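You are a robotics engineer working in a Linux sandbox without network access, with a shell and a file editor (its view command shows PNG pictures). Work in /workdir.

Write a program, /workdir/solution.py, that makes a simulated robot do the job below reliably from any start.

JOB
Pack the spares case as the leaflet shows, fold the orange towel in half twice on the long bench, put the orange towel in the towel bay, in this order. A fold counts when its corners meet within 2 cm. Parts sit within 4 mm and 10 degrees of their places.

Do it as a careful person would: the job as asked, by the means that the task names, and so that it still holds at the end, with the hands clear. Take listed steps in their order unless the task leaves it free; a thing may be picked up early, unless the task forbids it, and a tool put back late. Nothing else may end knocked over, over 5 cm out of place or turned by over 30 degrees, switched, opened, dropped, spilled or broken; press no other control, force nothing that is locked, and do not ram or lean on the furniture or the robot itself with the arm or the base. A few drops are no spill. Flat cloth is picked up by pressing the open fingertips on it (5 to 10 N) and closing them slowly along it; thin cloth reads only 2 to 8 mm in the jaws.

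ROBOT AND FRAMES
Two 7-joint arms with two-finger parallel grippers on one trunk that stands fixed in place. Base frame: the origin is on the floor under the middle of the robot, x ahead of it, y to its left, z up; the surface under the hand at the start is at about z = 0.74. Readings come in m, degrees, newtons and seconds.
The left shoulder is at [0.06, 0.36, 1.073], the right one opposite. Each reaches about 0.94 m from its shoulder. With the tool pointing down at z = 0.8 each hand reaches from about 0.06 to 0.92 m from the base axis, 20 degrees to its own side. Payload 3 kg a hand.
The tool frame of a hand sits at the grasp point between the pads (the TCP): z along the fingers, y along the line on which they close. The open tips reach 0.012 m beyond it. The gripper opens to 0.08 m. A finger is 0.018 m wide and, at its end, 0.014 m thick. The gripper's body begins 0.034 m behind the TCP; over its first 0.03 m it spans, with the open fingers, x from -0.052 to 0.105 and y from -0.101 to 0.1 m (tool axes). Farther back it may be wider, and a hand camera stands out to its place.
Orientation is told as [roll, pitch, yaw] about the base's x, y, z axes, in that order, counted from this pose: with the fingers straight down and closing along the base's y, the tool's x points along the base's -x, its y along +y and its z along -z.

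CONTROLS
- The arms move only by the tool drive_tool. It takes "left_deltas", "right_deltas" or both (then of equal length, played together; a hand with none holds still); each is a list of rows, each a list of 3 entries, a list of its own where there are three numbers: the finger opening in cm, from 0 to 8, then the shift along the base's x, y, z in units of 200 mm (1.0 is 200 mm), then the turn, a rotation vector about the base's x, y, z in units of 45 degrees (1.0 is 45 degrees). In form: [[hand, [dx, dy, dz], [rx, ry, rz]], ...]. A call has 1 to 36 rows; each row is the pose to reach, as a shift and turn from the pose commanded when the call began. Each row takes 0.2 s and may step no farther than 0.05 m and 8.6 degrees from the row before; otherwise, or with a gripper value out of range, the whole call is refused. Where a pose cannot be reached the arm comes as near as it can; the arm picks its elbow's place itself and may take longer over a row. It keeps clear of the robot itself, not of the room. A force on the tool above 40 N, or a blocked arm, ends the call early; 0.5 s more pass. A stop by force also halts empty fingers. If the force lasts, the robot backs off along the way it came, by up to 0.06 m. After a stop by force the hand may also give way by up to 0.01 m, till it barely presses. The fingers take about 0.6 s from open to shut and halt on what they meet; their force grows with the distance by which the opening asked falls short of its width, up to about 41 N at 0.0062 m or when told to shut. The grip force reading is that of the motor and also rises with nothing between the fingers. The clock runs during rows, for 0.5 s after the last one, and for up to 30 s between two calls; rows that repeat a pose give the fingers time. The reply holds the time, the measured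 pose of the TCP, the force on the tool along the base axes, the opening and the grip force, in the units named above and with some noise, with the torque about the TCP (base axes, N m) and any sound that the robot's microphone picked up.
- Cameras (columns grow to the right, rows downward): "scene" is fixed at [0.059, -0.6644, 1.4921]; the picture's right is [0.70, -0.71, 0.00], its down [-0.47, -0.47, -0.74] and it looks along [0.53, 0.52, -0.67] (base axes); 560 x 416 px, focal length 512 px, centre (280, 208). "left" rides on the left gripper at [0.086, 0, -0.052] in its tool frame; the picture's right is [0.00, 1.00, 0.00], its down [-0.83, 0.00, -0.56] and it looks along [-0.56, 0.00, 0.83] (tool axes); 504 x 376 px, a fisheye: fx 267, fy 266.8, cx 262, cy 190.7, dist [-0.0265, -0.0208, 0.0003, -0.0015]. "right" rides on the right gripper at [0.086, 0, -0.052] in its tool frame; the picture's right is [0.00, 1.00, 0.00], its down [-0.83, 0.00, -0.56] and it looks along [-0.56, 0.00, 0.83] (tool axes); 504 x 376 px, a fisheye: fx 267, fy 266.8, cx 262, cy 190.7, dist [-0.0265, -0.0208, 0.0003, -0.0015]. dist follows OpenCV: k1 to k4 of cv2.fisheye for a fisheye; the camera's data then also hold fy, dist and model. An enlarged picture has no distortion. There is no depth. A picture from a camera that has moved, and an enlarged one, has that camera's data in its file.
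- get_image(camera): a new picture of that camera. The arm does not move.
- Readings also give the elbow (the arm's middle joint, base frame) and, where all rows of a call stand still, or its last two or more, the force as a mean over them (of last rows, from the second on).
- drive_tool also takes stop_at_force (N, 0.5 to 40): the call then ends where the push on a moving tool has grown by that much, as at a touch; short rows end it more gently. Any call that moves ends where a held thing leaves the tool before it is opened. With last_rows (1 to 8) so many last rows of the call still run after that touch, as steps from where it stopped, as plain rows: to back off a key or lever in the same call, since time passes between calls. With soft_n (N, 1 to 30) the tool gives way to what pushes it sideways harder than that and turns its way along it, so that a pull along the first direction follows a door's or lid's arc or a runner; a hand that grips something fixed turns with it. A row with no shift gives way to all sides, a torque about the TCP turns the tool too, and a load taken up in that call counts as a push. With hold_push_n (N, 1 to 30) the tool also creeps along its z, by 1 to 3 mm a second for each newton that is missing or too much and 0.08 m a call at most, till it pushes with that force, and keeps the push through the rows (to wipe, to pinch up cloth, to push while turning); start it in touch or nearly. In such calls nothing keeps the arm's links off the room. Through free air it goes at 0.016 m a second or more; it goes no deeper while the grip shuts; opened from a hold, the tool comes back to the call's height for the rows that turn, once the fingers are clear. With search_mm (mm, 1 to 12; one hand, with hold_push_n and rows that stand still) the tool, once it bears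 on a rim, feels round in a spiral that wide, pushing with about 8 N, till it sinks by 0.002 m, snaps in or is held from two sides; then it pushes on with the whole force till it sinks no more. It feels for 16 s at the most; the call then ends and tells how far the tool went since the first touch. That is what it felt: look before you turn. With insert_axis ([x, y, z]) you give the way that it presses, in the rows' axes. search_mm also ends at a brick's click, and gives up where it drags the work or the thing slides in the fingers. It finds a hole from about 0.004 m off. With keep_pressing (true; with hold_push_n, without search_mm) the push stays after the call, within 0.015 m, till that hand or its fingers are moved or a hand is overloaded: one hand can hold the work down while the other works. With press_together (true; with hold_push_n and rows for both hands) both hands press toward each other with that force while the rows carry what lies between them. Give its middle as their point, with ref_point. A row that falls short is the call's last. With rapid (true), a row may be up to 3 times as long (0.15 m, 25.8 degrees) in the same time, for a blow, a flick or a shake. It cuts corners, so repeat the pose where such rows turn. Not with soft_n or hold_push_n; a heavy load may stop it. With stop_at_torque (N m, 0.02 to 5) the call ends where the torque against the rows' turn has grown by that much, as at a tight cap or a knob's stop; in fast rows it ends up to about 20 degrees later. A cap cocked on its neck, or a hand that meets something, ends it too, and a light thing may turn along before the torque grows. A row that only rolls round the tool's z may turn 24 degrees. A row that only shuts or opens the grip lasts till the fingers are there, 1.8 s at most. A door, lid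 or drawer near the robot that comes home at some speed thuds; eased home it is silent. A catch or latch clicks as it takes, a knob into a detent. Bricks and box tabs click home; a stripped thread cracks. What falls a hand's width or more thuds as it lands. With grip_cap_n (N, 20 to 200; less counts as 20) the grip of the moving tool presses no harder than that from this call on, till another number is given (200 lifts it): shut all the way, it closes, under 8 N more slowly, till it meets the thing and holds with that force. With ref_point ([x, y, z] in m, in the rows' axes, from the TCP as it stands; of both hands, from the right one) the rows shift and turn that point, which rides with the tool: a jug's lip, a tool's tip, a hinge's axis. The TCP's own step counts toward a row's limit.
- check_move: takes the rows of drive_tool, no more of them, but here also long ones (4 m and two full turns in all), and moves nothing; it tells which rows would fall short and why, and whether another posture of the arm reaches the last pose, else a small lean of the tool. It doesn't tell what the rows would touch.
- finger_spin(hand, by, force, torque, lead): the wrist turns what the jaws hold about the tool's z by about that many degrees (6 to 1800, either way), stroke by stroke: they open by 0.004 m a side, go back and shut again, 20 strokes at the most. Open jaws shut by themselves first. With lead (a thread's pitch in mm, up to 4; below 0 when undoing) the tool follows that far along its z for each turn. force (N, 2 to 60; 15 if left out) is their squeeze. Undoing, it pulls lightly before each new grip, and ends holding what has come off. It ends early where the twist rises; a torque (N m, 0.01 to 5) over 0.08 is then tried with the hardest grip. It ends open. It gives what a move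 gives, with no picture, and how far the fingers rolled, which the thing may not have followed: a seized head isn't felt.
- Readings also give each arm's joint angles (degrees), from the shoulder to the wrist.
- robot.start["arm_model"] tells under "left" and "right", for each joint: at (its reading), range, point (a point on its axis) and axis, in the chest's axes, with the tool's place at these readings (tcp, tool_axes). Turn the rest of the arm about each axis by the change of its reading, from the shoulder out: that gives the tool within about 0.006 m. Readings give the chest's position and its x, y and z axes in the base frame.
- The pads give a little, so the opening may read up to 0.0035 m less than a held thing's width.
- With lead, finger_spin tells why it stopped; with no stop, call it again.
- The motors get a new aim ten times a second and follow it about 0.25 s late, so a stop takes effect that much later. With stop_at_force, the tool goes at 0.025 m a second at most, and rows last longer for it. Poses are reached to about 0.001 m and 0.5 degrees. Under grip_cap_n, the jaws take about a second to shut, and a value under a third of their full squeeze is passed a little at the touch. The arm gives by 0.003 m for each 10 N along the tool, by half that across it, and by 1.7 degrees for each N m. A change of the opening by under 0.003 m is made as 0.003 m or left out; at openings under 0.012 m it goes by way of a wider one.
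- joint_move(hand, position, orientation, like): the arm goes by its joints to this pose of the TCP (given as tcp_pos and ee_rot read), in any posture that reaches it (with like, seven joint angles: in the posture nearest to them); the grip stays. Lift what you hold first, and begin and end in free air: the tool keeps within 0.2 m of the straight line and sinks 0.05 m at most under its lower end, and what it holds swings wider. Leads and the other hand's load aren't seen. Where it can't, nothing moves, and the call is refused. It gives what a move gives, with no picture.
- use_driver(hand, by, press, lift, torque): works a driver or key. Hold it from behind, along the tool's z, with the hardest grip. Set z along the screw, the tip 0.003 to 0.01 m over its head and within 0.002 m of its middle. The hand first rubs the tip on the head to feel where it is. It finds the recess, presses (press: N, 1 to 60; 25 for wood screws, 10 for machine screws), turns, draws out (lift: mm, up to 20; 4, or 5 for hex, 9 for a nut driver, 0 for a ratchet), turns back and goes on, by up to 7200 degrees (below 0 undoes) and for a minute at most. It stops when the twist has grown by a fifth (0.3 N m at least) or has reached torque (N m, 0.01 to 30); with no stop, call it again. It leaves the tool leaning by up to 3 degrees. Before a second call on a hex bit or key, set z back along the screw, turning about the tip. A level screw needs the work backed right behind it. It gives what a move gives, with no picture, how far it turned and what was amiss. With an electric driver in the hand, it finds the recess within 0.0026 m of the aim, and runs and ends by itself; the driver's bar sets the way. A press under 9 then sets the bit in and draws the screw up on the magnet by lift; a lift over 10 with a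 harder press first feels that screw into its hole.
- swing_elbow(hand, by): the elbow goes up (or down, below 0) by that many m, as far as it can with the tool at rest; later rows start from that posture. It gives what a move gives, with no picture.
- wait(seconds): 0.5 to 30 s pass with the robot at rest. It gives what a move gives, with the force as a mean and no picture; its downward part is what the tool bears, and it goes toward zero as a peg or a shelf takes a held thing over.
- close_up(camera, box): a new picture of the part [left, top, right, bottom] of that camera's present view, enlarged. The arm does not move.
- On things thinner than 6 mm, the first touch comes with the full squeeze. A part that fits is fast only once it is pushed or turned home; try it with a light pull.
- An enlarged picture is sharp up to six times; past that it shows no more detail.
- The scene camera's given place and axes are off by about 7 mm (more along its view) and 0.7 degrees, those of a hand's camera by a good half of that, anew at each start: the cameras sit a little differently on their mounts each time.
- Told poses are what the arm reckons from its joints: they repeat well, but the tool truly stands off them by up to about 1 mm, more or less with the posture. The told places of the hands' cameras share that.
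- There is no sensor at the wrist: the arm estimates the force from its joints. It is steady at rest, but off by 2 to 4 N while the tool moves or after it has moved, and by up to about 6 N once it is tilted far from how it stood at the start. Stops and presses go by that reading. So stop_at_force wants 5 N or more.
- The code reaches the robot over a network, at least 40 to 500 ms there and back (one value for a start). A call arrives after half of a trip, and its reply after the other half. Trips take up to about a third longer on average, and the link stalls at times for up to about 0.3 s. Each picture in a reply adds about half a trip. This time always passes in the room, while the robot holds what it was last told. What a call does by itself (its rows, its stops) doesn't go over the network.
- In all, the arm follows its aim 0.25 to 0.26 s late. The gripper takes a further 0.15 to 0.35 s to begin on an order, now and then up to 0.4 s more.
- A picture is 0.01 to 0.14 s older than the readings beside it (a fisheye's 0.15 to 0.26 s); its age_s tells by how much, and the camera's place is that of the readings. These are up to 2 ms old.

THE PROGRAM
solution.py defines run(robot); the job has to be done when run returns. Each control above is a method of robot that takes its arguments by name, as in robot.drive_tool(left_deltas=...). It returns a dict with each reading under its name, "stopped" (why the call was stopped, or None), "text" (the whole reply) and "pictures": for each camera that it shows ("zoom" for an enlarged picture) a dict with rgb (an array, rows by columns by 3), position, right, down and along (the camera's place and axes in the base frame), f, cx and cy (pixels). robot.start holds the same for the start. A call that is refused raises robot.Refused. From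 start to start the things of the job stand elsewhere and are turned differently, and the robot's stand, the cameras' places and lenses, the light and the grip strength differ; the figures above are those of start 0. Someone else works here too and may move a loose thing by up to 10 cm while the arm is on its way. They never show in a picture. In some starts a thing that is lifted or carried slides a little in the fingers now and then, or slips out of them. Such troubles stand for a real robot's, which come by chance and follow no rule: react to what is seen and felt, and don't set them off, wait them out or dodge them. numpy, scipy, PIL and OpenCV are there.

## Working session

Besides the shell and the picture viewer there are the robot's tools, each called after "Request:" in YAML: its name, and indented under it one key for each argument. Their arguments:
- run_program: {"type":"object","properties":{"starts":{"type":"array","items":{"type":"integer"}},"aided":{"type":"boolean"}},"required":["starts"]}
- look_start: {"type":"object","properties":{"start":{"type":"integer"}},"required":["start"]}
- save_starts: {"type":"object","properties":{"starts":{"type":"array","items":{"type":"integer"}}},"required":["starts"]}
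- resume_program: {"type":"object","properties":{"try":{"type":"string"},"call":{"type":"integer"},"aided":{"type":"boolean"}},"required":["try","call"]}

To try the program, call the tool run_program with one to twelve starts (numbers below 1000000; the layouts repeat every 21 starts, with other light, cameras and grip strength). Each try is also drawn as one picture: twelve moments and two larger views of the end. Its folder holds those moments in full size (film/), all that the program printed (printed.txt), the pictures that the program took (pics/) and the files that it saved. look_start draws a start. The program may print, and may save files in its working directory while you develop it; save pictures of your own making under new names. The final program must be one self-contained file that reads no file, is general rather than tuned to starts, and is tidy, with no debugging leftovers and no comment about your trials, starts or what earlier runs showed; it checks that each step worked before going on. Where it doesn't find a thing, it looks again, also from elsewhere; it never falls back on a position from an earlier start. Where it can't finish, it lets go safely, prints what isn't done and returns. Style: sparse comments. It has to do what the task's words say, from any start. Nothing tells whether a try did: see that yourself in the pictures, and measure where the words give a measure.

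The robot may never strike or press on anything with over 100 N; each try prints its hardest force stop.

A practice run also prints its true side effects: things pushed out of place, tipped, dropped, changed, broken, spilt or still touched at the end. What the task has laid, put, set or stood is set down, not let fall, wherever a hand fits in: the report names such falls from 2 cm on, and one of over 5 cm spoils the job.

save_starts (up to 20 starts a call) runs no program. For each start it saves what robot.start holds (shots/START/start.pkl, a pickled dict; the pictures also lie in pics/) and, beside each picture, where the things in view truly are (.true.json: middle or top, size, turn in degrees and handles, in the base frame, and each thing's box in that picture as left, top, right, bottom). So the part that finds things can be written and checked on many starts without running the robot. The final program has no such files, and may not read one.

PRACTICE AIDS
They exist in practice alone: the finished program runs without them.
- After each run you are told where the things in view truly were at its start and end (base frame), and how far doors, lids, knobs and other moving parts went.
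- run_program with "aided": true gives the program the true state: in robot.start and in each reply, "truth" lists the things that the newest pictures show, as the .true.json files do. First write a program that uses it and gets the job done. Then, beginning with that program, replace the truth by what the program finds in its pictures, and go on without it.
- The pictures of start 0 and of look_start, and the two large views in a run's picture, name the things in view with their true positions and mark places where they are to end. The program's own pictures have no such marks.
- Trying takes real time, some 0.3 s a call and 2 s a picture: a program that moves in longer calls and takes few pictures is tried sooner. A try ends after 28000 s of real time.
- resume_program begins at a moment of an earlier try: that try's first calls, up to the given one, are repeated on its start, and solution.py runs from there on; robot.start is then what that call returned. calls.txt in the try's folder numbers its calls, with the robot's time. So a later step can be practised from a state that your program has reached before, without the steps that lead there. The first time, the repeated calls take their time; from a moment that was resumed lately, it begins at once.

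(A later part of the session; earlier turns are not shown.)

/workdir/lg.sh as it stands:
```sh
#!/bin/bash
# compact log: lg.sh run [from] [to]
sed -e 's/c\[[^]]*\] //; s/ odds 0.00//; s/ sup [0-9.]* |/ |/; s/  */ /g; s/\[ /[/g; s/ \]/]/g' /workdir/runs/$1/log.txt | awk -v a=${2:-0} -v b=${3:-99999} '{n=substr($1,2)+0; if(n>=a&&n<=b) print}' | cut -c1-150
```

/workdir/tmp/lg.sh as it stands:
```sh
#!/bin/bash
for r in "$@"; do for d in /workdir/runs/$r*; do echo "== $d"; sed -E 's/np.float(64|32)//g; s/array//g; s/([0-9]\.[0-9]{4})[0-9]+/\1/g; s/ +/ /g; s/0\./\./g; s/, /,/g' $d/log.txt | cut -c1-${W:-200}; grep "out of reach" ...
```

```bash
cd /workdir && ./lg.sh 058_start10 | awk '!/confirm/ || prev ~ /PLAN|placed/ {print} {prev=$0}' | cut -c1-220 | head -150
```

```text
[26] find line spool line spool tilt 21.5 sc 1.13 con 0.86 m 0.83 odds -0.06 | err [-0. 1.3 0.3] ttilt 20
[26] find seal pot seal pot tilt 93.4 sc 0.99 con 0.79 m 0.62 odds -0.05 | err [-0.1 0.7 1.4] ttilt 90
[26] find grease pot grease pot tilt 0.3 sc 1.08 con 0.78 m 0.76 | err [0.3 0.5 0.3] ttilt 0
[26] find mouthpiece mouthpiece tilt 87.0 sc 1.03 con 0.69 m 0.98 odds -0.05 | err [0.5 -0.4 0.8] ttilt 84
[26] find marker beacon marker beacon tilt 0.5 sc 1.01 con 0.76 m 0.64 | err [0.2 0. 0.6] ttilt 0
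[26] find defog bottle defog bottle tilt 90.5 sc 1.15 con 0.84 m 0.90 odds -0.05 | err [0.5 -0. 0.5] ttilt 90
[26] find valve insert valve insert tilt 0.2 sc 0.97 con 0.76 m 0.53 | err [-0.1 0.2 -0.6] ttilt 0
[26] find torch battery torch battery tilt 88.8 sc 1.07 con 0.74 m 0.94 odds -0.05 | err [0.4 -0.2 0.4] ttilt 90
[26] find valve stopper valve stopper tilt 0.4 sc 1.15 con 0.78 m 0.93 | err [0. 0. -0.3] ttilt 0
[26] find inflator nipple inflator nipple tilt 0.3 sc 0.52 con 0.44 m 0.21 | err [-0.2 0.2 0.5] ttilt 0
[33] case sup 0.64 shift [-2.3 1.5] -0.33 [0.5 2.]
[33] PLAN t=53 line spool right cost 0.54 hold [0. 0. 32.] pitch 0 w 41.0 case [0.335 0.074 0.777] [0.506 -0.435 0.785]
[35] confirm line spool tilt 21.1 sc 1.14 con 0.81 m 0.98 odds -0.06 | err [-0.6 1.1 -0.2] ttilt 20
[37] picked 39.7
[41] held line spool tilt 0.3 | err [0.4 1. 1.] ttilt 1 shift(tool) [0.2 -1.1 -0.7] swing 0.1 con 0.81
[42] case sup 0.31 shift [0.2 0.5] 0.05 [0.8 2.4]
[45] placed line spool tilt 0.0 | err [-0. 0.6 0.] ttilt 0
[46] confirm line spool tilt 0.3 sc 1.09 con 0.79 m 0.65 odds 0.05 | err [-0.6 1. 0.3] ttilt 0
[46] PACKED line spool t=83
[46] PLAN t=83 seal pot right cost 0.54 hold [6. 0. 40.] pitch 70 w 30.8 bench [0.438 -0.001 0.762] [0.455 -0.016 0.78]
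[48] confirm seal pot tilt 89.4 sc 0.92 con 0.70 m 0.70 odds -0.05 | err [0.8 0.3 0.1] ttilt 90
[50] picked 29.9
[54] held seal pot tilt 3.6 | err [-0.1 1.4 -2.6] ttilt 1 shift(tool) [-2.2 -0.8 0.1] swing 3.2 con 0.73
[56] lower left 3.2 [0.2, 0.6, 0.3] stopped in row 4 (right hand): the force on the tool changed by as muc
[58] placed seal pot tilt 0.3 | err [-0.1 -0.2 0.1] ttilt 0
[58] PLAN t=111 seal pot right cost 0.00 hold [0. 0. 38.] pitch 0 w 30.8 case [0.46 -0.019 0.778] [0.56 -0.461 0.783]
[60] confirm seal pot tilt 0.5 sc 0.95 con 0.73 m 0.58 | err [-0.3 1. -0.5] ttilt 0
[62] picked 30.2
[66] held seal pot tilt 0.5 | err [-0.2 1.1 0.1] ttilt 0 shift(tool) [0.1 -0.7 -0.5] swing 0.5 con 0.71
[67] case sup 0.39 shift [0.5 -1.2] 0.03 [1.3 1.2]
[67] OFFSET
[69] lower left 8.1 [-1.1, 2.2, 0.9] stopped in row 5 (right hand): the force on the tool changed by as muc
[70] FEEL left -2.6 [-0.9 -0.6 -2.6] [-2.3, 1.6, 1.0] stopped in row 3 (right hand): it sank and bears again, or is held from two sides; the commanded
[72] placed seal pot tilt 0.0 | err [-1.6 1. 0.] ttilt 0
[73] confirm seal pot tilt 0.2 sc 0.91 con 0.72 m 0.36 odds 0.05 | err [-0.2 0.9 0.] ttilt 0
[73] PACKED seal pot t=139
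[73] PLAN t=139 grease pot right cost 0.41 hold [0. 0. 32.] pitch 0 w 38.8 case [0.505 0.189 0.78] [0.616 -0.489 0.785]
[75] confirm grease pot tilt 0.6 sc 1.11 con 0.75 m 0.94 | err [0.4 0.8 0.1] ttilt 0
[77] picked 37.7
[81] held grease pot tilt 0.5 | err [0. 0.6 0.2] ttilt 0 shift(tool) [-0.2 -0.9 -0.5] swing 0.3 con 0.66
[82] case sup 0.42 shift [0.8 1.] -0.03 [1.1 2.2]
[85] placed grease pot tilt 0.0 | err [-0.2 0.7 0.] ttilt 0
[86] confirm grease pot tilt 0.2 sc 0.89 con 0.68 m 0.42 odds 0.05 | err [0.5 0.4 0.1] ttilt 0
[86] PACKED grease pot t=166
[86] PLAN t=166 mouthpiece left cost 0.98 hold [0. 5. 42.] pitch 70 w 42.0 bench [0.575 0.27 0.758] [0.4 -0.025 0.782]
[89] confirm mouthpiece tilt 85.2 sc 1.00 con 0.56 m 1.25 odds -0.05 | err [0.8 -0.1 0.8] ttilt 84
[91] picked 28.4
[95] held mouthpiece tilt 0.5 | err [-0. 1.4 -1.3] ttilt 4 shift(tool) [-2.1 0.7 2.1] swing 0.4 con 0.39
[97] lower left 4.7 [-1.3, 1.4, 0.5] stopped in row 5 (left hand): the force on the tool changed by as much
[99] placed mouthpiece tilt 0.3 | err [-1.2 0.8 0.6] ttilt 0
[99] PLAN t=198 mouthpiece right cost 0.03 hold [0. 0. 30.] pitch 0 w 23.0 case [0.4 -0.02 0.77] [0.638 -0.436 0.775]
[103] confirm mouthpiece tilt 0.2 sc 1.02 con 0.63 m 1.00 | err [0.2 1. 1.6] ttilt 0
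[105] picked 14.2
[109] held mouthpiece tilt 0.4 | err [0.5 0.1 1.1] ttilt 3 shift(tool) [-0. -0.5 -0.1] swing 0.2 con 0.16
[110] case sup 0.43 shift [-0. 0.] -0.05 [1. 2.3]
[110] OFFSET
[114] placed mouthpiece tilt 0.0 | err [-0.1 2.7 0.5] ttilt 0
[115] confirm mouthpiece tilt 0.1 sc 1.07 con 0.67 m 0.90 odds 0.05 | err [0.6 1.3 1.2] ttilt 0
[115] PACKED mouthpiece t=232
[115] PLAN t=232 marker beacon right cost 0.00 hold [0. 0. 40.] pitch 0 w 22.9 case [0.615 0.135 0.789] [0.53 -0.383 0.785]
[117] confirm marker beacon tilt 0.4 sc 0.96 con 0.68 m 0.72 | err [0.5 0.3 0.3] ttilt 0
[119] picked 21.2
[123] held marker beacon tilt 0.4 | err [0.3 0.3 0.7] ttilt 1 shift(tool) [-0.3 0.1 -0.4] swing 0.1 con 0.65
[124] case sup 0.59 shift [0.8 -1.1] -0.05 [0.7 1.2]
[128] placed marker beacon tilt 0.0 | err [1. -0.3 0.1] ttilt 0
[129] confirm marker beacon tilt 0.1 sc 0.85 con 0.65 m 0.37 odds 0.05 | err [0.3 -0.1 0.4] ttilt 0
[129] PACKED marker beacon t=259
[129] PLAN t=259 defog bottle left cost 0.14 hold [6. 0. 40.] pitch 70 w 27.6 bench [0.706 0.202 0.761] [0.455 -0.024 0.78]
[133] confirm defog bottle tilt 88.8 sc 1.02 con 0.75 m 0.80 odds -0.05 | err [1.4 0.4 1.1] ttilt 90
[135] picked 26.4
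[139] held defog bottle tilt 0.6 | err [-0.4 -0.5 2.3] ttilt 1 shift(tool) [1. 0.6 -0.] swing 0.6 con 0.62
[141] lower left 4.1 [-0.9, 2.2, -0.5] stopped in row 5 (left hand): the force on the tool changed by as much
[143] placed defog bottle tilt 0.3 | err [-1.3 -0.5 0.6] ttilt 0
[143] PLAN t=294 defog bottle right cost 0.00 hold [0. 0. 40.] pitch 0 w 27.6 case [0.46 -0.02 0.78] [0.581 -0.409 0.785]
[147] confirm defog bottle tilt 0.3 sc 0.96 con 0.71 m 0.62 | err [-0.2 0.1 0.6] ttilt 0
[149] picked 27.0
[153] held defog bottle tilt 0.5 | err [0.5 -0.6 0.8] ttilt 0 shift(tool) [-0.1 -0.3 -0.2] swing 0.5 con 0.63
[154] case sup 0.50 shift [-0.1 -0.2] 0.02 [0.6 1.1]
[157] placed defog bottle tilt 0.0 | err [-0.9 0.7 0.5] ttilt 0
[158] confirm defog bottle tilt 0.1 sc 0.91 con 0.62 m 0.61 odds 0.05 | err [-0.1 0.8 0.7] ttilt 0
[158] PACKED defog bottle t=325
[158] PLAN t=325 valve insert right cost 0.22 hold [0. 0. 24.] pitch 0 w 22.2 case [0.557 0.061 0.771] [0.585 -0.358 0.775]
[160] confirm valve insert tilt 0.2 sc 1.07 con 0.81 m 0.67 | err [-0. 1. 0.] ttilt 0
[162] picked 21.7
[166] held None
[167] case sup 0.36 shift [0.2 0.3] -0.02 [0.8 1.4]
[170] placed valve insert tilt 0.0 | err [-0.5 0.5 0.] ttilt 0
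[171] confirm valve insert tilt 0.1 sc 1.11 con 0.77 m 0.71 odds 0.05 | err [-0.1 0.6 0.1] ttilt 0
[171] PACKED valve insert t=350
[171] PLAN t=350 valve stopper right cost 0.01 hold [0. 0. 30.] pitch 0 w 29.2 case [0.609 0.081 0.778] [0.63 -0.38 0.775]
[173] confirm valve stopper tilt 0.1 sc 0.96 con 0.62 m 0.86 | err [-0.4 -0.1 0.7] ttilt 0
[175] picked 28.1
[179] held valve stopper tilt 0.3 | err [-0.3 -0.4 1.8] ttilt 0 shift(tool) [0.1 -0.4 -0.6] swing 0.1 con 0.51
[180] case sup 0.37 shift [0.3 -0.7] 0.01 [1.1 0.7]
[183] placed valve stopper tilt 0.0 | err [-0.4 -0.3 0.] ttilt 0
[184] confirm valve stopper tilt 0.1 sc 0.91 con 0.46 m 1.03 odds 0.05 | err [-0.2 0.4 0.4] ttilt 0
[184] PACKED valve stopper t=376
[184] PLAN t=376 inflator nipple right cost 0.30 hold [0. 0. 42.] pitch 0 w 8.8 case [0.515 0.068 0.79] [0.547 -0.339 0.787]
[186] confirm inflator nipple tilt 0.1 sc 0.60 con 0.41 m 0.47 | err [0.2 0.9 0.4] ttilt 0
[188] picked 7.8
[192] held inflator nipple tilt 0.1 | err [-0.6 1.1 -0.3] ttilt 1 shift(tool) [-0. 0. -0.5] swing 0.1 con 0.36
[193] case sup 0.31 shift [-0.7 1.4] 0.01 [0.4 2.]
[196] placed inflator nipple tilt 0.0 | err [0.5 1.2 0.5] ttilt 0
[197] confirm inflator nipple tilt 0.1 sc 0.82 con 0.44 m 0.81 odds 0.05 | err [0.5 0.7 0.3] ttilt 0
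[197] PACKED inflator nipple t=400
[200] FLIPPED torch battery
[200] PLAN t=408 torch battery left cost 0.52 hold [8. 0. 44.] pitch 90 w 18.0 bench [0.708 0.065 0.757] [0.411 -0.016 0.757]
[202] confirm torch battery tilt 89.1 sc 1.05 con 0.71 m 0.97 odds -0.05 | err [1. 0. 1.2] ttilt 90
[204] picked 16.8
[208] held torch battery tilt 89.8 | err [1.4 0.3 1.3] ttilt 90 shift(tool) [0.1 -0.1 -0.1] swing 0.0 con 0.67
[210] lower left 4.4 [0.0, 1.2, -0.4] stopped in row 5 (left hand): the force on the tool changed by as much
[212] placed torch battery tilt 90.1 | err [0.7 -0.5 -0.] ttilt 90
[214] confirm torch battery tilt 90.9 sc 0.95 con 0.69 m 0.78 odds -0.05 | err [0.8 -0.2 -0.2] ttilt 90
[214] PLAN t=443 torch battery left cost 0.47 hold [8. 0. 40.] pitch 70 w 18.0 bench [0.407 -0.017 0.757] [0.454 -0.025 0.78]
[216] confirm torch battery tilt 90.2 sc 1.06 con 0.76 m 0.89 odds -0.05 | err [-0.4 -0.5 -0.2] ttilt 90
[218] picked 17.1
[222] held torch battery tilt 0.6 | err [-0.3 -0.1 1.9] ttilt 0 shift(tool) [1.5 0.1 -1.1] swing 0.5 con 0.58
[224] lower left 3.4 [-2.2, 2.0, -0.5] stopped in row 4 (left hand): the force on the tool changed by as much
[226] placed torch battery tilt 0.0 | err [-0.5 0.3 0.3] ttilt 0
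[226] PLAN t=473 torch battery right cost 0.00 hold [0. 0. 44.] pitch 0 w 18.0 case [0.46 -0.02 0.784] [0.669 -0.398 0.789]
[229] confirm torch battery tilt 0.0 sc 1.04 con 0.74 m 0.75 | err [-0.6 0.5 0.5] ttilt 0
[231] picked 17.4
[235] held torch battery tilt 0.1 | err [-0.7 0.3 0.8] ttilt 0 shift(tool) [0.2 0. -0.4] swing 0.1 con 0.65
[236] case sup 0.57 shift [-0.7 -0.8] 0.01 [-0.2 1.2]
[236] OFFSET
[238] lower left 12.6 [0.2, 0.7, 1.5] stopped in row 4 (right hand): the force on the tool changed by as muc
[239] FEEL left 0.6 [0.9 -2.4 0.6] [0.6, 0.3, 0.9] stopped in row 3 (right hand): it sank and bears again, or is held from two sides; the commanded po
[241] placed torch battery tilt 0.0 | err [-0.2 0.2 0.2] ttilt 0
[242] confirm torch battery tilt 0.1 sc 0.97 con 0.67 m 0.63 odds 0.05 | err [-0. 1. 0.2] ttilt 0
[242] PACKED torch battery t=508
[242] INSPECT
[248] case sup 0.87 shift [0.2 0.7] -0.03 [-0.1 1.9]
[248] INSPECTED [] t=520
[248] END linesp 0.8/0 sealpo 1.0/0 greapo 1.9/0 moutmo 1.0/0 markbe 1.7/0 defobo 1.9/0 valvin 2.0/0 valvst 2.1/0 inflni 1.1/0 torcba 0.6/0
[254] LOOK 1 t=531 [0.62 -0.104] sides [190 209 227 185] stray 62 TRUE d [101 120 152 172 240 248] z [3 17 3 36]
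[254] spread_by_edge False
[258] pinch True [('r', [0.713, -0.146], 0.0049)]
[261] spread_by_tip None
[267] LOOK 1 t=566 [0.54 -0.111] sides [260 287 271 183] stray 47 TRUE d [156 215 258 261 274 352] z [4 3 6 3]
[272] pinch True [('l', [0.392, -0.089], 0.0043), ('r', [0.567, -0.234], 0.0041)]
[277] lay True
[277] spread_by_edge True
[284] LOOK 1 t=612 [0.572 -0.128] sides [244 277 245 278] stray 19 TRUE d [239 239 271 277 363 364] z [6 3 5 3]
[289] pinch True [('l', [0.662, -0.009], 0.0041), ('r', [0.665, -0.245], 0.0029)]
[293] lay True
[293] spread_by_edge True
[300] LOOK 1 t=661 [0.621 -0.116] sides [272 282 268 272] stray 10 TRUE d [258 266 270 278 379 380] z [6 3 3 3]
[305] pinch True [('l', [0.62, 0.002], 0.0041), ('r', [0.625, -0.235], 0.0041)]
[310] lay False
[310] fold_once False
```

```bash
cd /workdir && ./lg.sh 058_start10 300 | cut -c1-220 | head -150
```

```text
[300] LOOK 1 t=661 [0.621 -0.116] sides [272 282 268 272] stray 10 TRUE d [258 266 270 278 379 380] z [6 3 3 3]
[305] pinch True [('l', [0.62, 0.002], 0.0041), ('r', [0.625, -0.235], 0.0041)]
[310] lay False
[310] fold_once False
[310] FOLD FAILED t=694
[317] LOOK 1 t=707 [0.496 -0.182] sides [84 287 104 281] stray 18 TRUE d [9 28 273 274 275 276] z [3 6 3 3]
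[317] spread_by_edge False
[323] pinch True [('l', [0.418, -0.097], 0.0041)]
[326] spread_by_tip None
[334] LOOK 1 t=763 [0.481 -0.079] sides [177 212 121 240] stray 18 TRUE d [55 150 180 201 204 216] z [4 7 3 3]
[339] pinch True [('l', [0.469, 0.005], 0.0041), ('r', [0.382, -0.078], 0.0061)]
[343] lay True
[343] spread_by_edge True
[350] LOOK 1 t=811 [0.549 -0.12] sides [268 173 268 200] stray 10 TRUE d [122 190 213 254 264 299] z [3 3 4 3]
[355] pinch True [('l', [0.652, -0.052], 0.0041), ('r', [0.427, -0.067], 0.0043)]
[360] lay True
[360] spread_by_edge True
[367] LOOK 1 t=868 [0.563 -0.131] sides [276 277 263 280] stray 8 TRUE d [257 269 270 276 378 380] z [3 3 3 3]
[372] pinch True [('l', [0.563, -0.012], 0.0041), ('r', [0.564, -0.251], 0.0055)]
[376] lay False
[376] fold_once False
[376] FOLD FAILED t=912
[383] LOOK 1 t=926 [0.502 -0.102] sides [143 280 138 283] stray 6 TRUE d [3 6 275 275 276 276] z [3 9 8 3]
[386] pinch False [('l', [0.378, -0.108], 0.04), ('r', [0.61, -0.168], 0.04)]
[386] spread_by_edge True
[392] LOOK 1 t=951 [0.501 -0.103] sides [142 280 137 282] stray 7 TRUE d [3 6 275 275 276 276] z [3 9 8 3]
[397] pinch True [('l', [0.623, -0.081], 0.0032), ('r', [0.596, -0.179], 0.0049)]
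[401] lay True
[401] spread_by_edge True
[408] LOOK 1 t=1003 [0.572 -0.104] sides [245 172 282 182] stray 28 TRUE d [129 130 217 245 270 304] z [3 3 3 3]
[411] pinch False [('l', [0.701, -0.136], 0.0403), ('r', [0.476, -0.167], 0.04)]
[411] spread_by_edge True
[417] LOOK 1 t=1028 [0.573 -0.104] sides [244 172 282 180] stray 26 TRUE d [129 130 217 245 270 304] z [3 3 3 3]
[422] pinch True [('l', [0.574, -0.025], 0.0041), ('r', [0.489, -0.176], 0.0043)]
[427] lay True
[427] spread_by_edge True
[434] LOOK 1 t=1080 [0.538 -0.125] sides [153 277 243 224] stray 82 TRUE d [29 209 238 248 253 284] z [3 3 3 3]
[439] pinch True [('l', [0.483, -0.013], 0.0038), ('r', [0.627, -0.142], 0.0041)]
[444] lay True
[444] spread_by_edge True
[451] LOOK 1 t=1142 [0.624 -0.111] sides [272 279 276 271] stray 18 TRUE d [239 252 264 278 348 381] z [3 3 3 3]
[456] pinch True [('l', [0.517, 0.005], 0.0038), ('r', [0.524, -0.233], 0.0041)]
[460] lay True
[460] spread_by_edge True
[467] LOOK 1 t=1187 [0.569 -0.139] sides [271 276 277 273] stray 7 TRUE d [259 270 271 276 380 382] z [4 3 3 3]
[472] pinch True [('l', [0.576, -0.021], 0.0041), ('r', [0.561, -0.255], 0.0041)]
[477] lay False
[477] fold_once False
[477] FOLD FAILED t=1218
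[484] LOOK 1 t=1231 [0.501 -0.17] sides [99 275 113 278] stray 12 TRUE d [10 13 265 269 270 275] z [4 3 7 3]
[484] spread_by_edge False
[488] pinch True [('r', [0.602, -0.213], 0.0046)]
[491] spread_by_tip None
[497] LOOK 1 t=1270 [0.536 -0.105] sides [276 127 279 151] stray 41 TRUE d [56 71 187 203 245 269] z [3 3 19 17]
[500] pinch False [('l', [0.616, -0.04], 0.04), ('r', [0.627, -0.151], 0.04)]
[500] spread_by_edge True
[506] LOOK 1 t=1292 [0.538 -0.105] sides [276 126 276 152] stray 43 TRUE d [56 71 187 203 245 269] z [3 3 19 17]
[511] pinch True [('l', [0.631, -0.047], 0.0064), ('r', [0.416, -0.165], 0.0032)]
[515] lay True
[515] spread_by_edge True
[522] LOOK 1 t=1348 [0.558 -0.095] sides [157 242 255 279] stray 63 TRUE d [56 165 219 228 251 267] z [3 3 27 25]
[527] pinch True [('l', [0.668, -0.121], 0.0041), ('r', [0.51, -0.201], 0.0032)]
[531] lay True
[531] spread_by_edge True
[539] LOOK 1 t=1400 [0.609 -0.11] sides [134 293 266 273] stray 45 TRUE d [134 239 244 249 262 363] z [4 3 18 9]
[542] pinch False [('l', [0.691, -0.026], 0.04), ('r', [0.493, -0.027], 0.04)]
[542] spread_by_edge True
[548] LOOK 1 t=1426 [0.609 -0.11] sides [136 293 266 271] stray 45 TRUE d [134 239 244 249 262 363] z [4 3 18 9]
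[553] pinch True [('l', [0.505, -0.017], 0.0041), ('r', [0.503, -0.171], 0.0043)]
[557] lay True
[557] spread_by_edge True
[564] LOOK 1 t=1470 [0.558 -0.112] sides [264 202 273 229] stray 9 TRUE d [134 186 263 266 293 322] z [4 3 11 9]
[569] pinch True [('l', [0.658, -0.021], 0.0035), ('r', [0.437, -0.051], 0.0029)]
[574] lay True
[574] spread_by_edge True
[581] LOOK 1 t=1515 [0.577 -0.118] sides [269 277 275 276] stray 9 TRUE d [265 266 266 277 378 381] z [3 3 4 5]
[586] pinch True [('l', [0.577, 0.001], 0.0041), ('r', [0.578, -0.237], 0.0041)]
[590] lay False
[590] fold_once False
[590] FOLD FAILED t=1549
[597] LOOK 1 t=1563 [0.504 -0.108] sides [141 283 146 280] stray 12 TRUE d [7 15 270 273 277 279] z [8 7 3 3]
[601] pinch False [('l', [0.624, -0.08], 0.04), ('r', [0.597, -0.182], 0.04)]
[601] spread_by_edge True
[607] LOOK 1 t=1593 [0.504 -0.109] sides [140 284 145 281] stray 12 TRUE d [7 15 270 273 277 279] z [8 7 3 3]
[615] pinch False [('l', [0.392, -0.052], 0.0403), ('r', [0.622, -0.093], 0.04)]
[615] spread_by_edge True
[622] LOOK 1 t=1628 [0.495 -0.097] sides [141 285 141 277] stray 9 TRUE d [4 16 270 274 277 281] z [9 7 3 3]
[627] pinch True [('l', [0.369, -0.045], 0.0072), ('r', [0.62, -0.088], 0.0093)]
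[631] lay True
[631] spread_by_edge True
[638] LOOK 1 t=1674 [0.685 -0.114] sides [276 132 287 128] stray 9 TRUE d [8 24 255 262 266 273] z [9 3 3 3]
[643] pinch True [('l', [0.655, 0.009], 0.0043), ('r', [0.636, -0.227], 0.0041)]
[645] END linesp 0.8/0 sealpo 1.0/0 greapo 1.9/0 moutmo 1.0/0 markbe 1.7/0 defobo 1.9/0 valvin 2.0/0 valvst 2.1/0 inflni 1.1/0 torcba 0.6/0
[645] END towel TRUE d [229 247 256 279 355 359] z [3 3 3 3] t 1703.1 real 4316.026136159897
```

```bash
cd /workdir && cat src/70_towel.py src/90_job.py
```

```text
# ---------------------------------------------------------------- handling the towel

class Towel:
    """Spreads the towel, folds it by lifting it along each fold line, and stows it."""
    EDGE, INSET, LAYER = 0.275, 0.02, 0.006

    def __init__(self, rig, site):
        self.rig, self.site, self.place = rig, site, site.towel.mean(0)
        self.obstacles = site.obstacles()
        self.missed = []
        self.open_side = self.open_end = None

    def look(self, layers=1):
        rig, reach = self.rig, {1: 0.24, 2: 0.2, 4: 0.15}[layers]
        for _ in range(3):
            middle, plans = at(self.place, BENCH), []
            for hand in SIDE:
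                yaw = heading(middle - SHOULDER[hand])
                eyes = middle + np.array([[-0.13, -0.07, 0], [-0.13, 0.07, 0], [-0.03, 0, 0]]) @ spin(yaw).T
                eyes[:, 2] += 0.13 + 1.1 * reach
                plans.append((max(viewpoint(hand, eye, middle, yaw)[1] for eye in eyes) + 0.05 * SIDE[hand], hand, eyes))
            _, hand, eyes = min(plans, key=lambda plan: plan[0])
            rig.park(OTHER[hand])
            views = []
            for eye in eyes:
                rig.face(hand, eye, middle)
                views.append(rig.look(hand, middle, reach))
            cloth = Cloth(views, middle, 0.7 * layers * self.LAYER)
            self.place = cloth.centre
            if cloth.whole:
                break
            reach = 0.27
        return cloth

    def cost(self, hand, p, R, opening):
        """For stacks of poses: the strain, or more than 1 where the hand would touch something."""
        gap = hand_gaps(p, R, opening, self.obstacles).min(1)
        return np.maximum(strain(hand, p, R), 1 + (0.006 - gap) / 0.02)

    def pinch_pose(self, hand, spot, yaws, width, pitches=(0, -8, 8, 16)):
        """The easiest way to set a hand on a spot, with its cost."""
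        options = list(itertools.product(yaws, pitches))
        R = np.array([tool(*option) for option in options])
        p = at(spot, BENCH + self.LAYER) - TIP * R[..., 2]
        cost = self.cost(hand, p, R, width)
        best = np.argmin(np.maximum(cost, 0.5) + [0.006 * abs(pitch - pitches[0]) for _, pitch in options])
        return (p[best], R[best]), cost[best]

    def pinch_poses(self, holds, width):
        """Poses for two hands at (spot, direction to the other hand), whether the hands swap them, and a cost."""
        plans = []
        pitches = (0, -8, 8, 16) if norm(holds[0][0] - holds[1][0]) > 0.15 else (-8, -15)
        for swap in (1, -1):
            found = {hand: self.pinch_pose(hand, spot, [heading(way)], width, pitches)
                     for hand, (spot, way) in zip(SIDE, holds[::swap])}
            poses = {hand: pose for hand, (pose, _) in found.items()}
            crossed = heading(poses["left"][0] - poses["right"][0]) < 0
            cost = max([cost for _, cost in found.values()] + [0.85 - arms_apart(*poses.values()) / 0.1, crossed * 0.8])
            plans.append((cost, swap, poses))
        cost, swap, poses = min(plans, key=lambda plan: plan[0])
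        return (poses, swap, cost) if cost < 0.9 else None

    def pinch(self, poses, width, thickness, press=7, least=0.002, toward=np.zeros(3), roll=0):
        """Press the fingertips on the cloth, close them along it and lift; whether every hand holds enough of it.

        With a direction, the hands follow as they close, so that the fingers on that side stay where they are.
        """
        rig = self.rig
        rig.park(*[hand for hand in SIDE if hand not in poses])
        if rig.move_both({hand: [rig.over(hand), (at(p, SAFE), eased(hand, at(p, SAFE), R)), (p + (thickness + 0.015) * UP, R)]
                          for hand, (p, R) in poses.items()}, grip=width):
            self.missed += [p for p, _ in poses.values()] * 3
            rig.park(*poses)
            return False
        for hand, (p, R) in poses.items():
            for _ in range(3):
                rig.move(hand, (p - 0.015 * UP, R), stop_at_force=6, pace=0.3)
                if rig.pose(hand)[0][2] < p[2] + thickness:
                    break
        openings = np.r_[[width] * 3, np.arange(width, 0.016, -0.006), [0] * 4]
        shifts = np.minimum(width - np.r_[width, openings[:-1]], width - 0.01) / 2
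        dips = turn(np.radians(roll) * np.minimum(shifts / 0.015, 1)[:, None] ** 1.5 * np.cross(UP, toward))
        rig.drive({hand: [(rig.pose(hand)[0] + shift * toward, dip @ R, g) for g, shift, dip in zip(openings, shifts, dips)]
                   for hand, (_, R) in poses.items()}, hold_push_n=press)
        rig.move_both({hand: [(rig.pose(hand)[0] + 0.025 * UP, R)] for hand, (_, R) in poses.items()}, grip=0, rest=2)
        empty = [hand for hand in poses if rig.opening(hand) < least]
        if empty:
            self.missed += [poses[hand][0] for hand in empty]
            rig.move_both({hand: [(p + thickness * UP, R)] for hand, (p, R) in poses.items()})
            self.release(poses, width)
        return not empty

    def release(self, hands, width):
        rig = self.rig
        rig.set_grip(hands, list(np.linspace(0.012, width, 4)) + [width] * 2)
        rig.move_both({hand: [rig.over(hand)] for hand in hands})

    def hold_poses(self, middle, line, span, roll=0):
        """Both hands on a line with their cameras outward, rolled about that line."""
        poses = {}
        for hand, side in SIDE.items():
            p = middle + side * span / 2 * bearing(line)
            R = turn(np.radians(roll) * bearing(line)) @ tool(line + 90 + 90 * side, -10 * (span < 0.15))
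            poses[hand] = p, eased(hand, p, R)
        return poses

    def lay_options(self, lines, sense, span, width, length, run, hands=SIDE):
        """Ways to lay a cloth of this size, the roomiest first: a score, where the hands end and the heading of their line."""
        spots, options = self.site.spots(), []
        shape = np.array([[x, y, 0] for x in np.linspace(-length - run, 0.025, 7) for y in np.linspace(-0.5, 0.5, 7) * width])
        slack = np.clip(-shape[:, 0] - length, 0, None) * 0.6
        for line in lines:
            way, load = line - 90 * sense, 0
            room = (self.site.room(spots[:, None] + shape @ spin(way).T) + slack).min(1)
            for hand, (back, rise, leans) in itertools.product(hands, ((0, 0.02, [0]), (length + run, length, [-12, 0, 20]))):
                p = spots + rise * UP + SIDE[hand] * span / 2 * bearing(line) - back * bearing(way)
                R = tool(line + 90 + 90 * SIDE[hand])
                load = np.maximum(load, np.min([strain(hand, p, leaning(hand, p, R, by)) for by in leans], axis=0))
            score = (np.minimum(room, 0.045) - 0.06 * np.maximum(load - 0.4, 0) - 0.3 * np.maximum(load - 0.8, 0)
                     - 0.01 * norm(spots[:, :2] - [0.55, 0]))
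            for i in np.argsort(-score)[:40]:
                poses = self.hold_poses(spots[i] + 0.022 * UP, line, span)
                cost = max(self.cost(hand, poses[hand][0][None], poses[hand][1][None], 0.04)[0] for hand in hands)
                options.append((score[i] - (cost > 1), spots[i], line))
        return sorted(options, key=lambda option: -option[0])

    def lay(self, end, line, sense, span, drop, low, run, roll=0):
        """Lift the cloth between both hands and draw it out on the bench, sideways to their line."""
        rig = self.rig
        left, right = (rig.pose(hand)[0] for hand in SIDE)
        middle, line0, span0 = (left + right) / 2, heading(left - right), norm(left - right)
        way, top = bearing(line - 90 * sense), BENCH + drop + 0.045

        def through(stops, **options):
            poses = [self.hold_poses(*stop) for stop in stops]
            return rig.move_both({hand: [pose[hand] for pose in poses] for hand in SIDE}, **options)

        start, sweep = at(end - (drop + run) * way, top), wrap(line - 90) - wrap(line0 - 90)
        lifted = at(middle, min(top, BENCH + 0.205))
        stops = [(lifted, line0, span0)] + [(at(lifted + t * (start - lifted), top), line0 + t * sweep, span0)
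                                            for t in np.linspace(0.2, 1, 5)]
        stopped = through(stops, rest=2)
        if not stopped and span > span0 + 0.004:
            through([(start, line, max(span - 0.015, span0)), (start, line, span)], stop_at_force=9, pace=0.4)
        span = norm(rig.pose("left")[0] - rig.pose("right")[0])
        stops = [(at(end - back * way, BENCH + height), line, span, share * roll * sense) for back, height, share in (
            (drop + run, drop + 0.02, 1), (drop + run - 0.05, 0.72 * drop + 0.025, 1),
            (0.68 * drop + run - 0.05, 0.58 * drop + 0.025, 1), (-0.012, low + 0.02, 0.6), (0, low, 0))]
        if through(stops, rest=2):
            stopped = True
            through(stops[-2:])
        held = all(rig.opening(hand) > 0.002 for hand in SIDE)
        self.release(SIDE, 0.045)
        self.place = end - drop / 2 * way
        return held and not stopped

    # Spreading

    def edge_holds(self, cloth):
        """Pairs of spots on one edge of the towel, most promising first, with the length of cloth between them."""
        def hold(corner, k):
            return corner.point + self.INSET * corner.ways[k] + 0.03 * corner.ways[1 - k], corner.ways[k]

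        plans = []
        for a, b in itertools.permutations([corner for corner in cloth.corners if corner.score > 0.12], 2):
            chord = b.point - a.point
            if 0.13 < norm(chord) < self.EDGE + 0.025:
                skew = max(angle(a.ways[0], chord), angle(b.ways[1], -chord))
                promise = np.sqrt(a.score * b.score) * (0.6 + norm(chord) / self.EDGE) / (1 + (skew / 50) ** 2)
                plans.append((promise, [hold(a, 0), hold(b, 1)], self.EDGE - 2 * self.INSET))
        for corner, k in itertools.product(cloth.corners, (0, 1)):
            length = min(corner.lengths[k], self.EDGE)
            if length > 0.135:
                end = corner.point + (length - 0.02) * corner.ways[k]
                end = cloth.outline[norm(cloth.outline - end).argmin()]
                along = unit(end - corner.point)
                spot = end + 0.03 * np.cross(UP, along) * (1 - 2 * k)
                holds = [hold(corner, k), (spot, -along)][::1 - 2 * k]
                plans.append((corner.score * length / self.EDGE, holds, 0))
        return sorted(plans, key=lambda plan: -plan[0] * 0.5 ** sum(self.misses(spot) for spot, _ in plan[1]))

    def misses(self, spot):
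        return sum(norm((spot - other)[:2]) < 0.015 for other in self.missed)

    def spread_by_edge(self, cloth):
        for promise, holds, span in self.edge_holds(cloth):
            plan = promise > 0.12 and self.pinch_poses(holds, 0.04)
            if plan:
                poses, swap, _ = plan
                if self.pinch(poses, 0.04, max(cloth.read(cloth.height, [spot for spot, _ in holds]).max(), 0) + 0.002):
                    span = max(span, norm(holds[0][0] - holds[1][0]))
                    across = self.site.bench.yaw + 180
                    _, end, line = self.lay_options(across + np.array([0, -12, 12]), -swap, span, self.EDGE, 0.245, 0.05)[0]
                    self.lay(end, line, -swap, span, 0.245, 0.022, 0.05)
                return True
        return False

    def spread_by_tip(self, cloth):
        """Hang the towel from one point and draw it out, which bares the corner farthest from there."""
        rig, options = self.rig, []
        tips = [(corner.score, corner.point, corner.inward) for corner in cloth.corners]
        tips += [(0, point, unit(cloth.centre - point)) for point in cloth.outline[::25]]
        for (score, point, inward), hand in itertools.product(tips, SIDE):
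            spot = point + 0.04 * inward
            pose, cost = self.pinch_pose(hand, spot, heading(inward) + np.array([90, -90]), 0.045)
            worth = score + 3 * norm(point - cloth.centre) - max(cost, 0.5) - 5 * (cost > 0.9) - 0.4 * self.misses(spot)
            options.append((worth, hand, pose, inward))
        worth, hand, pose, inward = max(options, key=lambda option: option[0])
        if worth < -3:
            raise Trouble("the towel lies out of reach")
        if self.pinch({hand: pose}, 0.045, max(cloth.read(cloth.height, pose[0]), 0) + 0.012):
            _, end, line = self.lay_options(self.site.bench.yaw + np.array([180, 165, 195]), -1, 0, 0.2, 0.35, 0, [hand])[0]
            way, yaw = bearing(line + 90), min(line, line - 180, key=lambda yaw: abs(wrap(yaw + 45 * SIDE[hand])))
            stops = [at(end - back * way, BENCH + height) for back, height in
                     ((0.2, 0.39), (0.35, 0.38), (0.29, 0.28), (0.14, 0.12), (-0.02, 0.045), (0, 0.024))]
            rig.move(hand, rig.over(hand), *[(p, eased(hand, p, tool(yaw))) for p in stops], rest=2)
            self.release([hand], 0.045)
            self.place = end - 0.17 * way

    def spread(self):
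        """Returns the towel's picture once it lies flat."""
        for _ in range(16):
            cloth = self.look()
            corners, stray = cloth.quad()
            sides = norm(corners - np.roll(corners, 1, axis=0))
            if stray < 0.014 and sides.min() > 0.93 * self.EDGE and np.percentile(cloth.height[cloth.mask], 80) < 0.011:
                return cloth
            if not self.spread_by_edge(cloth):
                self.spread_by_tip(cloth)
        raise Trouble("the towel does not come to lie flat")

    # Folding

    def end_poses(self, middle, way, span):
        """Both hands across the strip, their wrists leaning outward and a little back from its way."""
        across = np.cross(UP, way) * np.sign(way[0])
        return {hand: (middle + side * span / 2 * across,
                       turn(np.radians(-8) * np.cross(UP, way)) @ tool(heading(-side * across), -12))
                for hand, side in SIDE.items()}

    def end_cost(self, near, far, span):
        """The cost of turning one end of a strip over onto the other."""
        way, cost = unit(far - near), 0
        for middle in (near + 0.018 * UP, (near + far) / 2 + 0.11 * UP, far + 0.02 * way + 0.045 * UP):
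            poses = self.end_poses(middle, way, span)
            cost = max(cost, 0.85 - arms_apart(*poses.values()) / 0.1,
                       *[self.cost(hand, p[None], R[None], 0.06)[0] for hand, (p, R) in poses.items()])
        return cost

    def fold_once(self, cloth):
        """Pinch the fold line at both ends, lift, and lay the doubled cloth down as a strip that points at the robot."""
        corners, _ = cloth.quad()
        middles = [cloth.outline[norm(cloth.outline - end).argmin()] for end in (corners + np.roll(corners, -1, axis=0)) / 2]
        span, lays = self.EDGE - 2 * self.INSET, []
        for line, sense in itertools.product((15, 25, 35, 145, 155, 165), (1, -1)):
            for score, end, _ in self.lay_options([line], sense, span, self.EDGE, 0.135, 0.05)[:40:4]:
                ends = [end - 0.035 * bearing(line - 90 * sense) + k * self.EDGE / 2 * bearing(line) for k in (1, -1)]
                lays.append((score - 0.08 * max(min(self.end_cost(*ends[::k], 0.09) for k in (1, -1)), 0.4), end, line, sense))
        _, end, line, sense = max(lays, key=lambda lay: lay[0])
        self.open_side = -bearing(line - 90 * sense)
        for pair in sorted([middles[::2], middles[1::2]], key=lambda pair: abs(pair[0][0] - pair[1][0])):
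            a, b = sorted(pair, key=lambda point: -point[1])
            along = unit(b - a)
            plan = self.pinch_poses([(a + self.INSET * along, along), (b - self.INSET * along, -along)], 0.04)
            if plan and plan[1] == 1:
                return self.pinch(plan[0], 0.04, self.LAYER) and self.lay(end, line, sense, 0, 0.135, 0.035, 0.05, 45)
        return False

    def let_flop(self, poses, way, width):
        """Open the jaws while moving on, so that the nipped edge falls forward."""
        rig = self.rig
        openings = np.r_[np.linspace(0.014, width, 5), width, width]
        shifts = np.r_[0, 0.55 * (openings[:-1] - 0.008)]
        stopped = rig.drive({hand: [(p + shift * way, R, g) for shift, g in zip(shifts, openings)]
                             for hand, (p, R) in poses.items()})
        rig.move_both({hand: [(rig.pose(hand)[0] + 0.06 * UP, R)] for hand, (_, R) in poses.items()})
        return not stopped

    def fold_again(self, cloth):
        """Take the strip by the corners of one end and lay them on those of the other."""
        rig = self.rig
        corners, _ = cloth.quad()
        middles = (corners + np.roll(corners, -1, axis=0)) / 2
        sides, ends = sorted([middles[::2], middles[1::2]], key=lambda pair: norm(pair[0] - pair[1]))
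        span = max(norm(sides[0] - sides[1]) - 0.048, 0.09)
        near, far = min((ends, ends[::-1]), key=lambda pair: self.end_cost(*pair, span))
        way = self.open_end = unit(far - near)
        poses = self.end_poses(near + 0.012 * way + 0.018 * UP, way, span)
        if self.end_cost(near, far, span) > 1 or not self.pinch(poses, 0.05, 2 * self.LAYER, 12, 0.003, way, -11):
            return False
        start, end = (rig.pose("left")[0] + rig.pose("right")[0]) / 2, far - 0.051 * way + 0.042 * UP
        t = np.linspace(0, 1, 7)[1:, None]
        arc = start + (0.3 - 0.3 * np.cos(np.pi * t) + 0.4 * t) * (end - start) + 0.062 * np.sin(np.pi * t) * UP
        arc = [self.end_poses(middle, way, span) for middle in arc]
        stopped = rig.move_both({hand: [stop[hand] for stop in arc] for hand in SIDE}, rest=1)
        self.place = far - 0.07 * way
        return self.let_flop(arc[-1], way, 0.06) and not stopped

    def top_corner(self, cloth):
        """The corner where the four tips lie, the two ways in from it, and how far along each the top tip lies."""
        corners, _ = cloth.quad()
        k = np.argmax(corners @ (self.open_side + self.open_end))
        back, across = sorted(unit(corners[[k - 1, k - 3]] - corners[k]), key=lambda way: way @ self.open_end)
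        top = corners[k] + 4 * self.LAYER * UP
        short = cloth.top_edge(top + 0.006 * across, back, across)
        return corners[k], back, across, short, cloth.top_edge(top + short * back, across, back)

    def tug(self, corner, back, across, short, aside):
        """The outer layer has the longer way round the fold: nip its edge alone and draw it forward."""
        spot = corner + (short + 0.013) * back + (max(aside, 0) + 0.022) * across + 0.018 * UP
        options = [(hand, turn(np.radians(-2) * np.cross(UP, back)) @ tool(heading(sign * across)))
                   for hand in SIDE for sign in (1, -1)]
        hand, R = min(options, key=lambda option: self.cost(option[0], spot[None], option[1][None], 0.04)[0])
        clear = self.cost(hand, spot[None], R[None], 0.04)[0] < 1
        if clear and self.pinch({hand: (spot, R)}, 0.04, 4 * self.LAYER, 6, 0.002, back):
            end = at(corner + 0.014 * back + (0.026 + 0.3 * max(aside, 0)) * across, BENCH + 0.044)
            self.rig.move(hand, (end, R), pace=0.2, rest=1)
            self.let_flop({hand: (end, R)}, -back, 0.046)

    def is_strip(self, cloth):
        corners, stray = cloth.quad()
        sides = np.sort(norm(corners - np.roll(corners, 1, axis=0)))
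        if stray > 0.014 or sides[2] < 0.92 * self.EDGE or sides[0] < 0.12 or sides[1] > 0.152:
            return False
        a, b = corners[np.argsort(corners @ self.open_side)[2:]] + 2 * self.LAYER * UP
        inward = unit(cloth.centre - at((a + b) / 2, BENCH))
        return all(cloth.top_edge(p + 0.01 * unit(q - p), inward, unit(q - p)) < 0.014 for p, q in ((a, b), (b, a)))

    def gap(self, cloth):
        """How far apart the four tips of the twice folded towel lie, as far as that shows from above."""
        corners, stray = cloth.quad()
        sides = norm(corners - np.roll(corners, 1, axis=0))
        if stray > 0.015 or sides.min() < 0.115 or sides.max() > 0.168:
            return np.inf
        return np.hypot(*self.top_corner(cloth)[3:])

    def fold_twice(self):
        """Returns the picture of the folded towel, or None if the folds did not come off."""
        if not self.fold_once(self.spread()):
            return None
        for _ in range(3):
            cloth = self.look(2)
            if not self.is_strip(cloth):
                return None
            if self.fold_again(cloth):
                break
        return self.square_up()

    def square_up(self):
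        """Returns the picture of the twice folded towel once its tips meet, or None."""
        for tugs in range(4):
            cloth = self.look(4)
            gap = self.gap(cloth)
            if gap < 0.014 + 0.0015 * tugs:
                return cloth
            if gap > 0.048 or tugs == 3:
                return None
            self.tug(*self.top_corner(cloth))

    # Stowing

    def stow(self, corners):
        """Carry the folded towel by a pinch in its middle."""
        rig, case, plans = self.rig, self.site.case, []
        middle, bay = corners.mean(0), case.world(BAY)
        for hand, k in itertools.product(SIDE, range(4)):
            (p, R), cost = self.pinch_pose(hand, middle, [heading(corners[k] - corners[k - 1])], 0.08)
            for yaw in case.yaw + np.arange(0, 360, 90):
                goal = at(bay, FLOOR + 4 * self.LAYER + TIP)
                held = eased(hand, goal, tool(yaw, angle(R[:, 2], -UP) * np.sign(R[2, 0])))
                load = max(cost, self.cost(hand, goal[None], held[None], 0.08)[0], 0.4) + angle(held[:, 2], R[:, 2]) / 100
                plans.append((load + rows_needed(hand, (p, R), (goal, held)) / 300, hand, (p, R), goal, held))
        load, hand, pose, goal, held = min(plans, key=lambda plan: plan[0])
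        if not self.pinch({hand: pose}, 0.08, 4 * self.LAYER, 10, 0.012):
            return
        rig.go({hand: [rig.over(hand), (at(goal, SAFE), held), (goal + 0.03 * UP, held)]}, pace=0.6)
        rig.move(hand, (goal - 0.006 * UP, held), stop_at_force=6, pace=0.3)
        self.release([hand], 0.08)
        change = spin(yaw_and_tilt(held)[0] - yaw_and_tilt(pose[1])[0])
        self.place, self.open_side, self.open_end = bay, change @ self.open_side, change @ self.open_end

    def in_bay(self, cloth):
        return (np.abs(self.site.case.local(cloth.outline) - BAY)[:, :2] < [0.096, 0.092]).all()

    def put_away(self, cloth):
        """Whether the folded towel has come to lie in its bay, still folded."""
        self.obstacles = self.site.obstacles()
        for _ in range(4):
            self.stow(cloth.quad()[0])
            cloth = self.square_up()
            if not cloth or self.in_bay(cloth):
                return bool(cloth)
        return False
# ---------------------------------------------------------------- the job

def clear_hands(rig):
    """Set down whatever a hand still holds, and take both hands away."""
    for hand in SIDE:
        if rig.asked[hand] == 0:
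            p, R = rig.pose(hand)
            if rig.opening(hand) > 0.002:
                rig.move(hand, (at(p, BENCH + 0.025), R), stop_at_force=8)
            rig.set_grip([hand], [min(rig.opening(hand) + 0.03, 0.08)] * 3)
    rig.park(*SIDE)


def fold_and_stow(rig, site, packer):
    towel = Towel(rig, site)
    for _ in range(6):
        try:
            cloth = towel.fold_twice()
            if cloth:
                packer.survey_case()
                if towel.put_away(cloth):
                    site.towel = np.zeros((0, 3))
                    return True
        except Trouble as trouble:
            print(f"Starting on the towel again: {trouble}.")
            clear_hands(rig)
            towel.place = look_round(rig, lambda mosaic: find_towel(mosaic, site.bench)).mean(0)
    return False


def run(robot):
    rig, parts, stowed = Rig(robot), SHAPES, False
    try:
        calibrate(rig)
        site = look_round(rig, find_site)
        packer = Packer(rig, site)
        packer.survey()
        parts = packer.pack_all()
        stowed = fold_and_stow(rig, site, packer)
        packer.inspect()
        parts = packer.unpacked() and packer.pack_all()
    except (Trouble, robot.Refused) as trouble:
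        print(f"Stopped: {trouble}.")
    try:
        clear_hands(rig)
    except (Trouble, robot.Refused) as trouble:
        print(f"The hands may not be clear: {trouble}.")
    undone = [f"packing the {shape.name}" for shape in parts] + ["folding and stowing the towel"] * (not stowed)
    print("Not done: " + ", ".join(undone) + "." if undone else "Done.")
```

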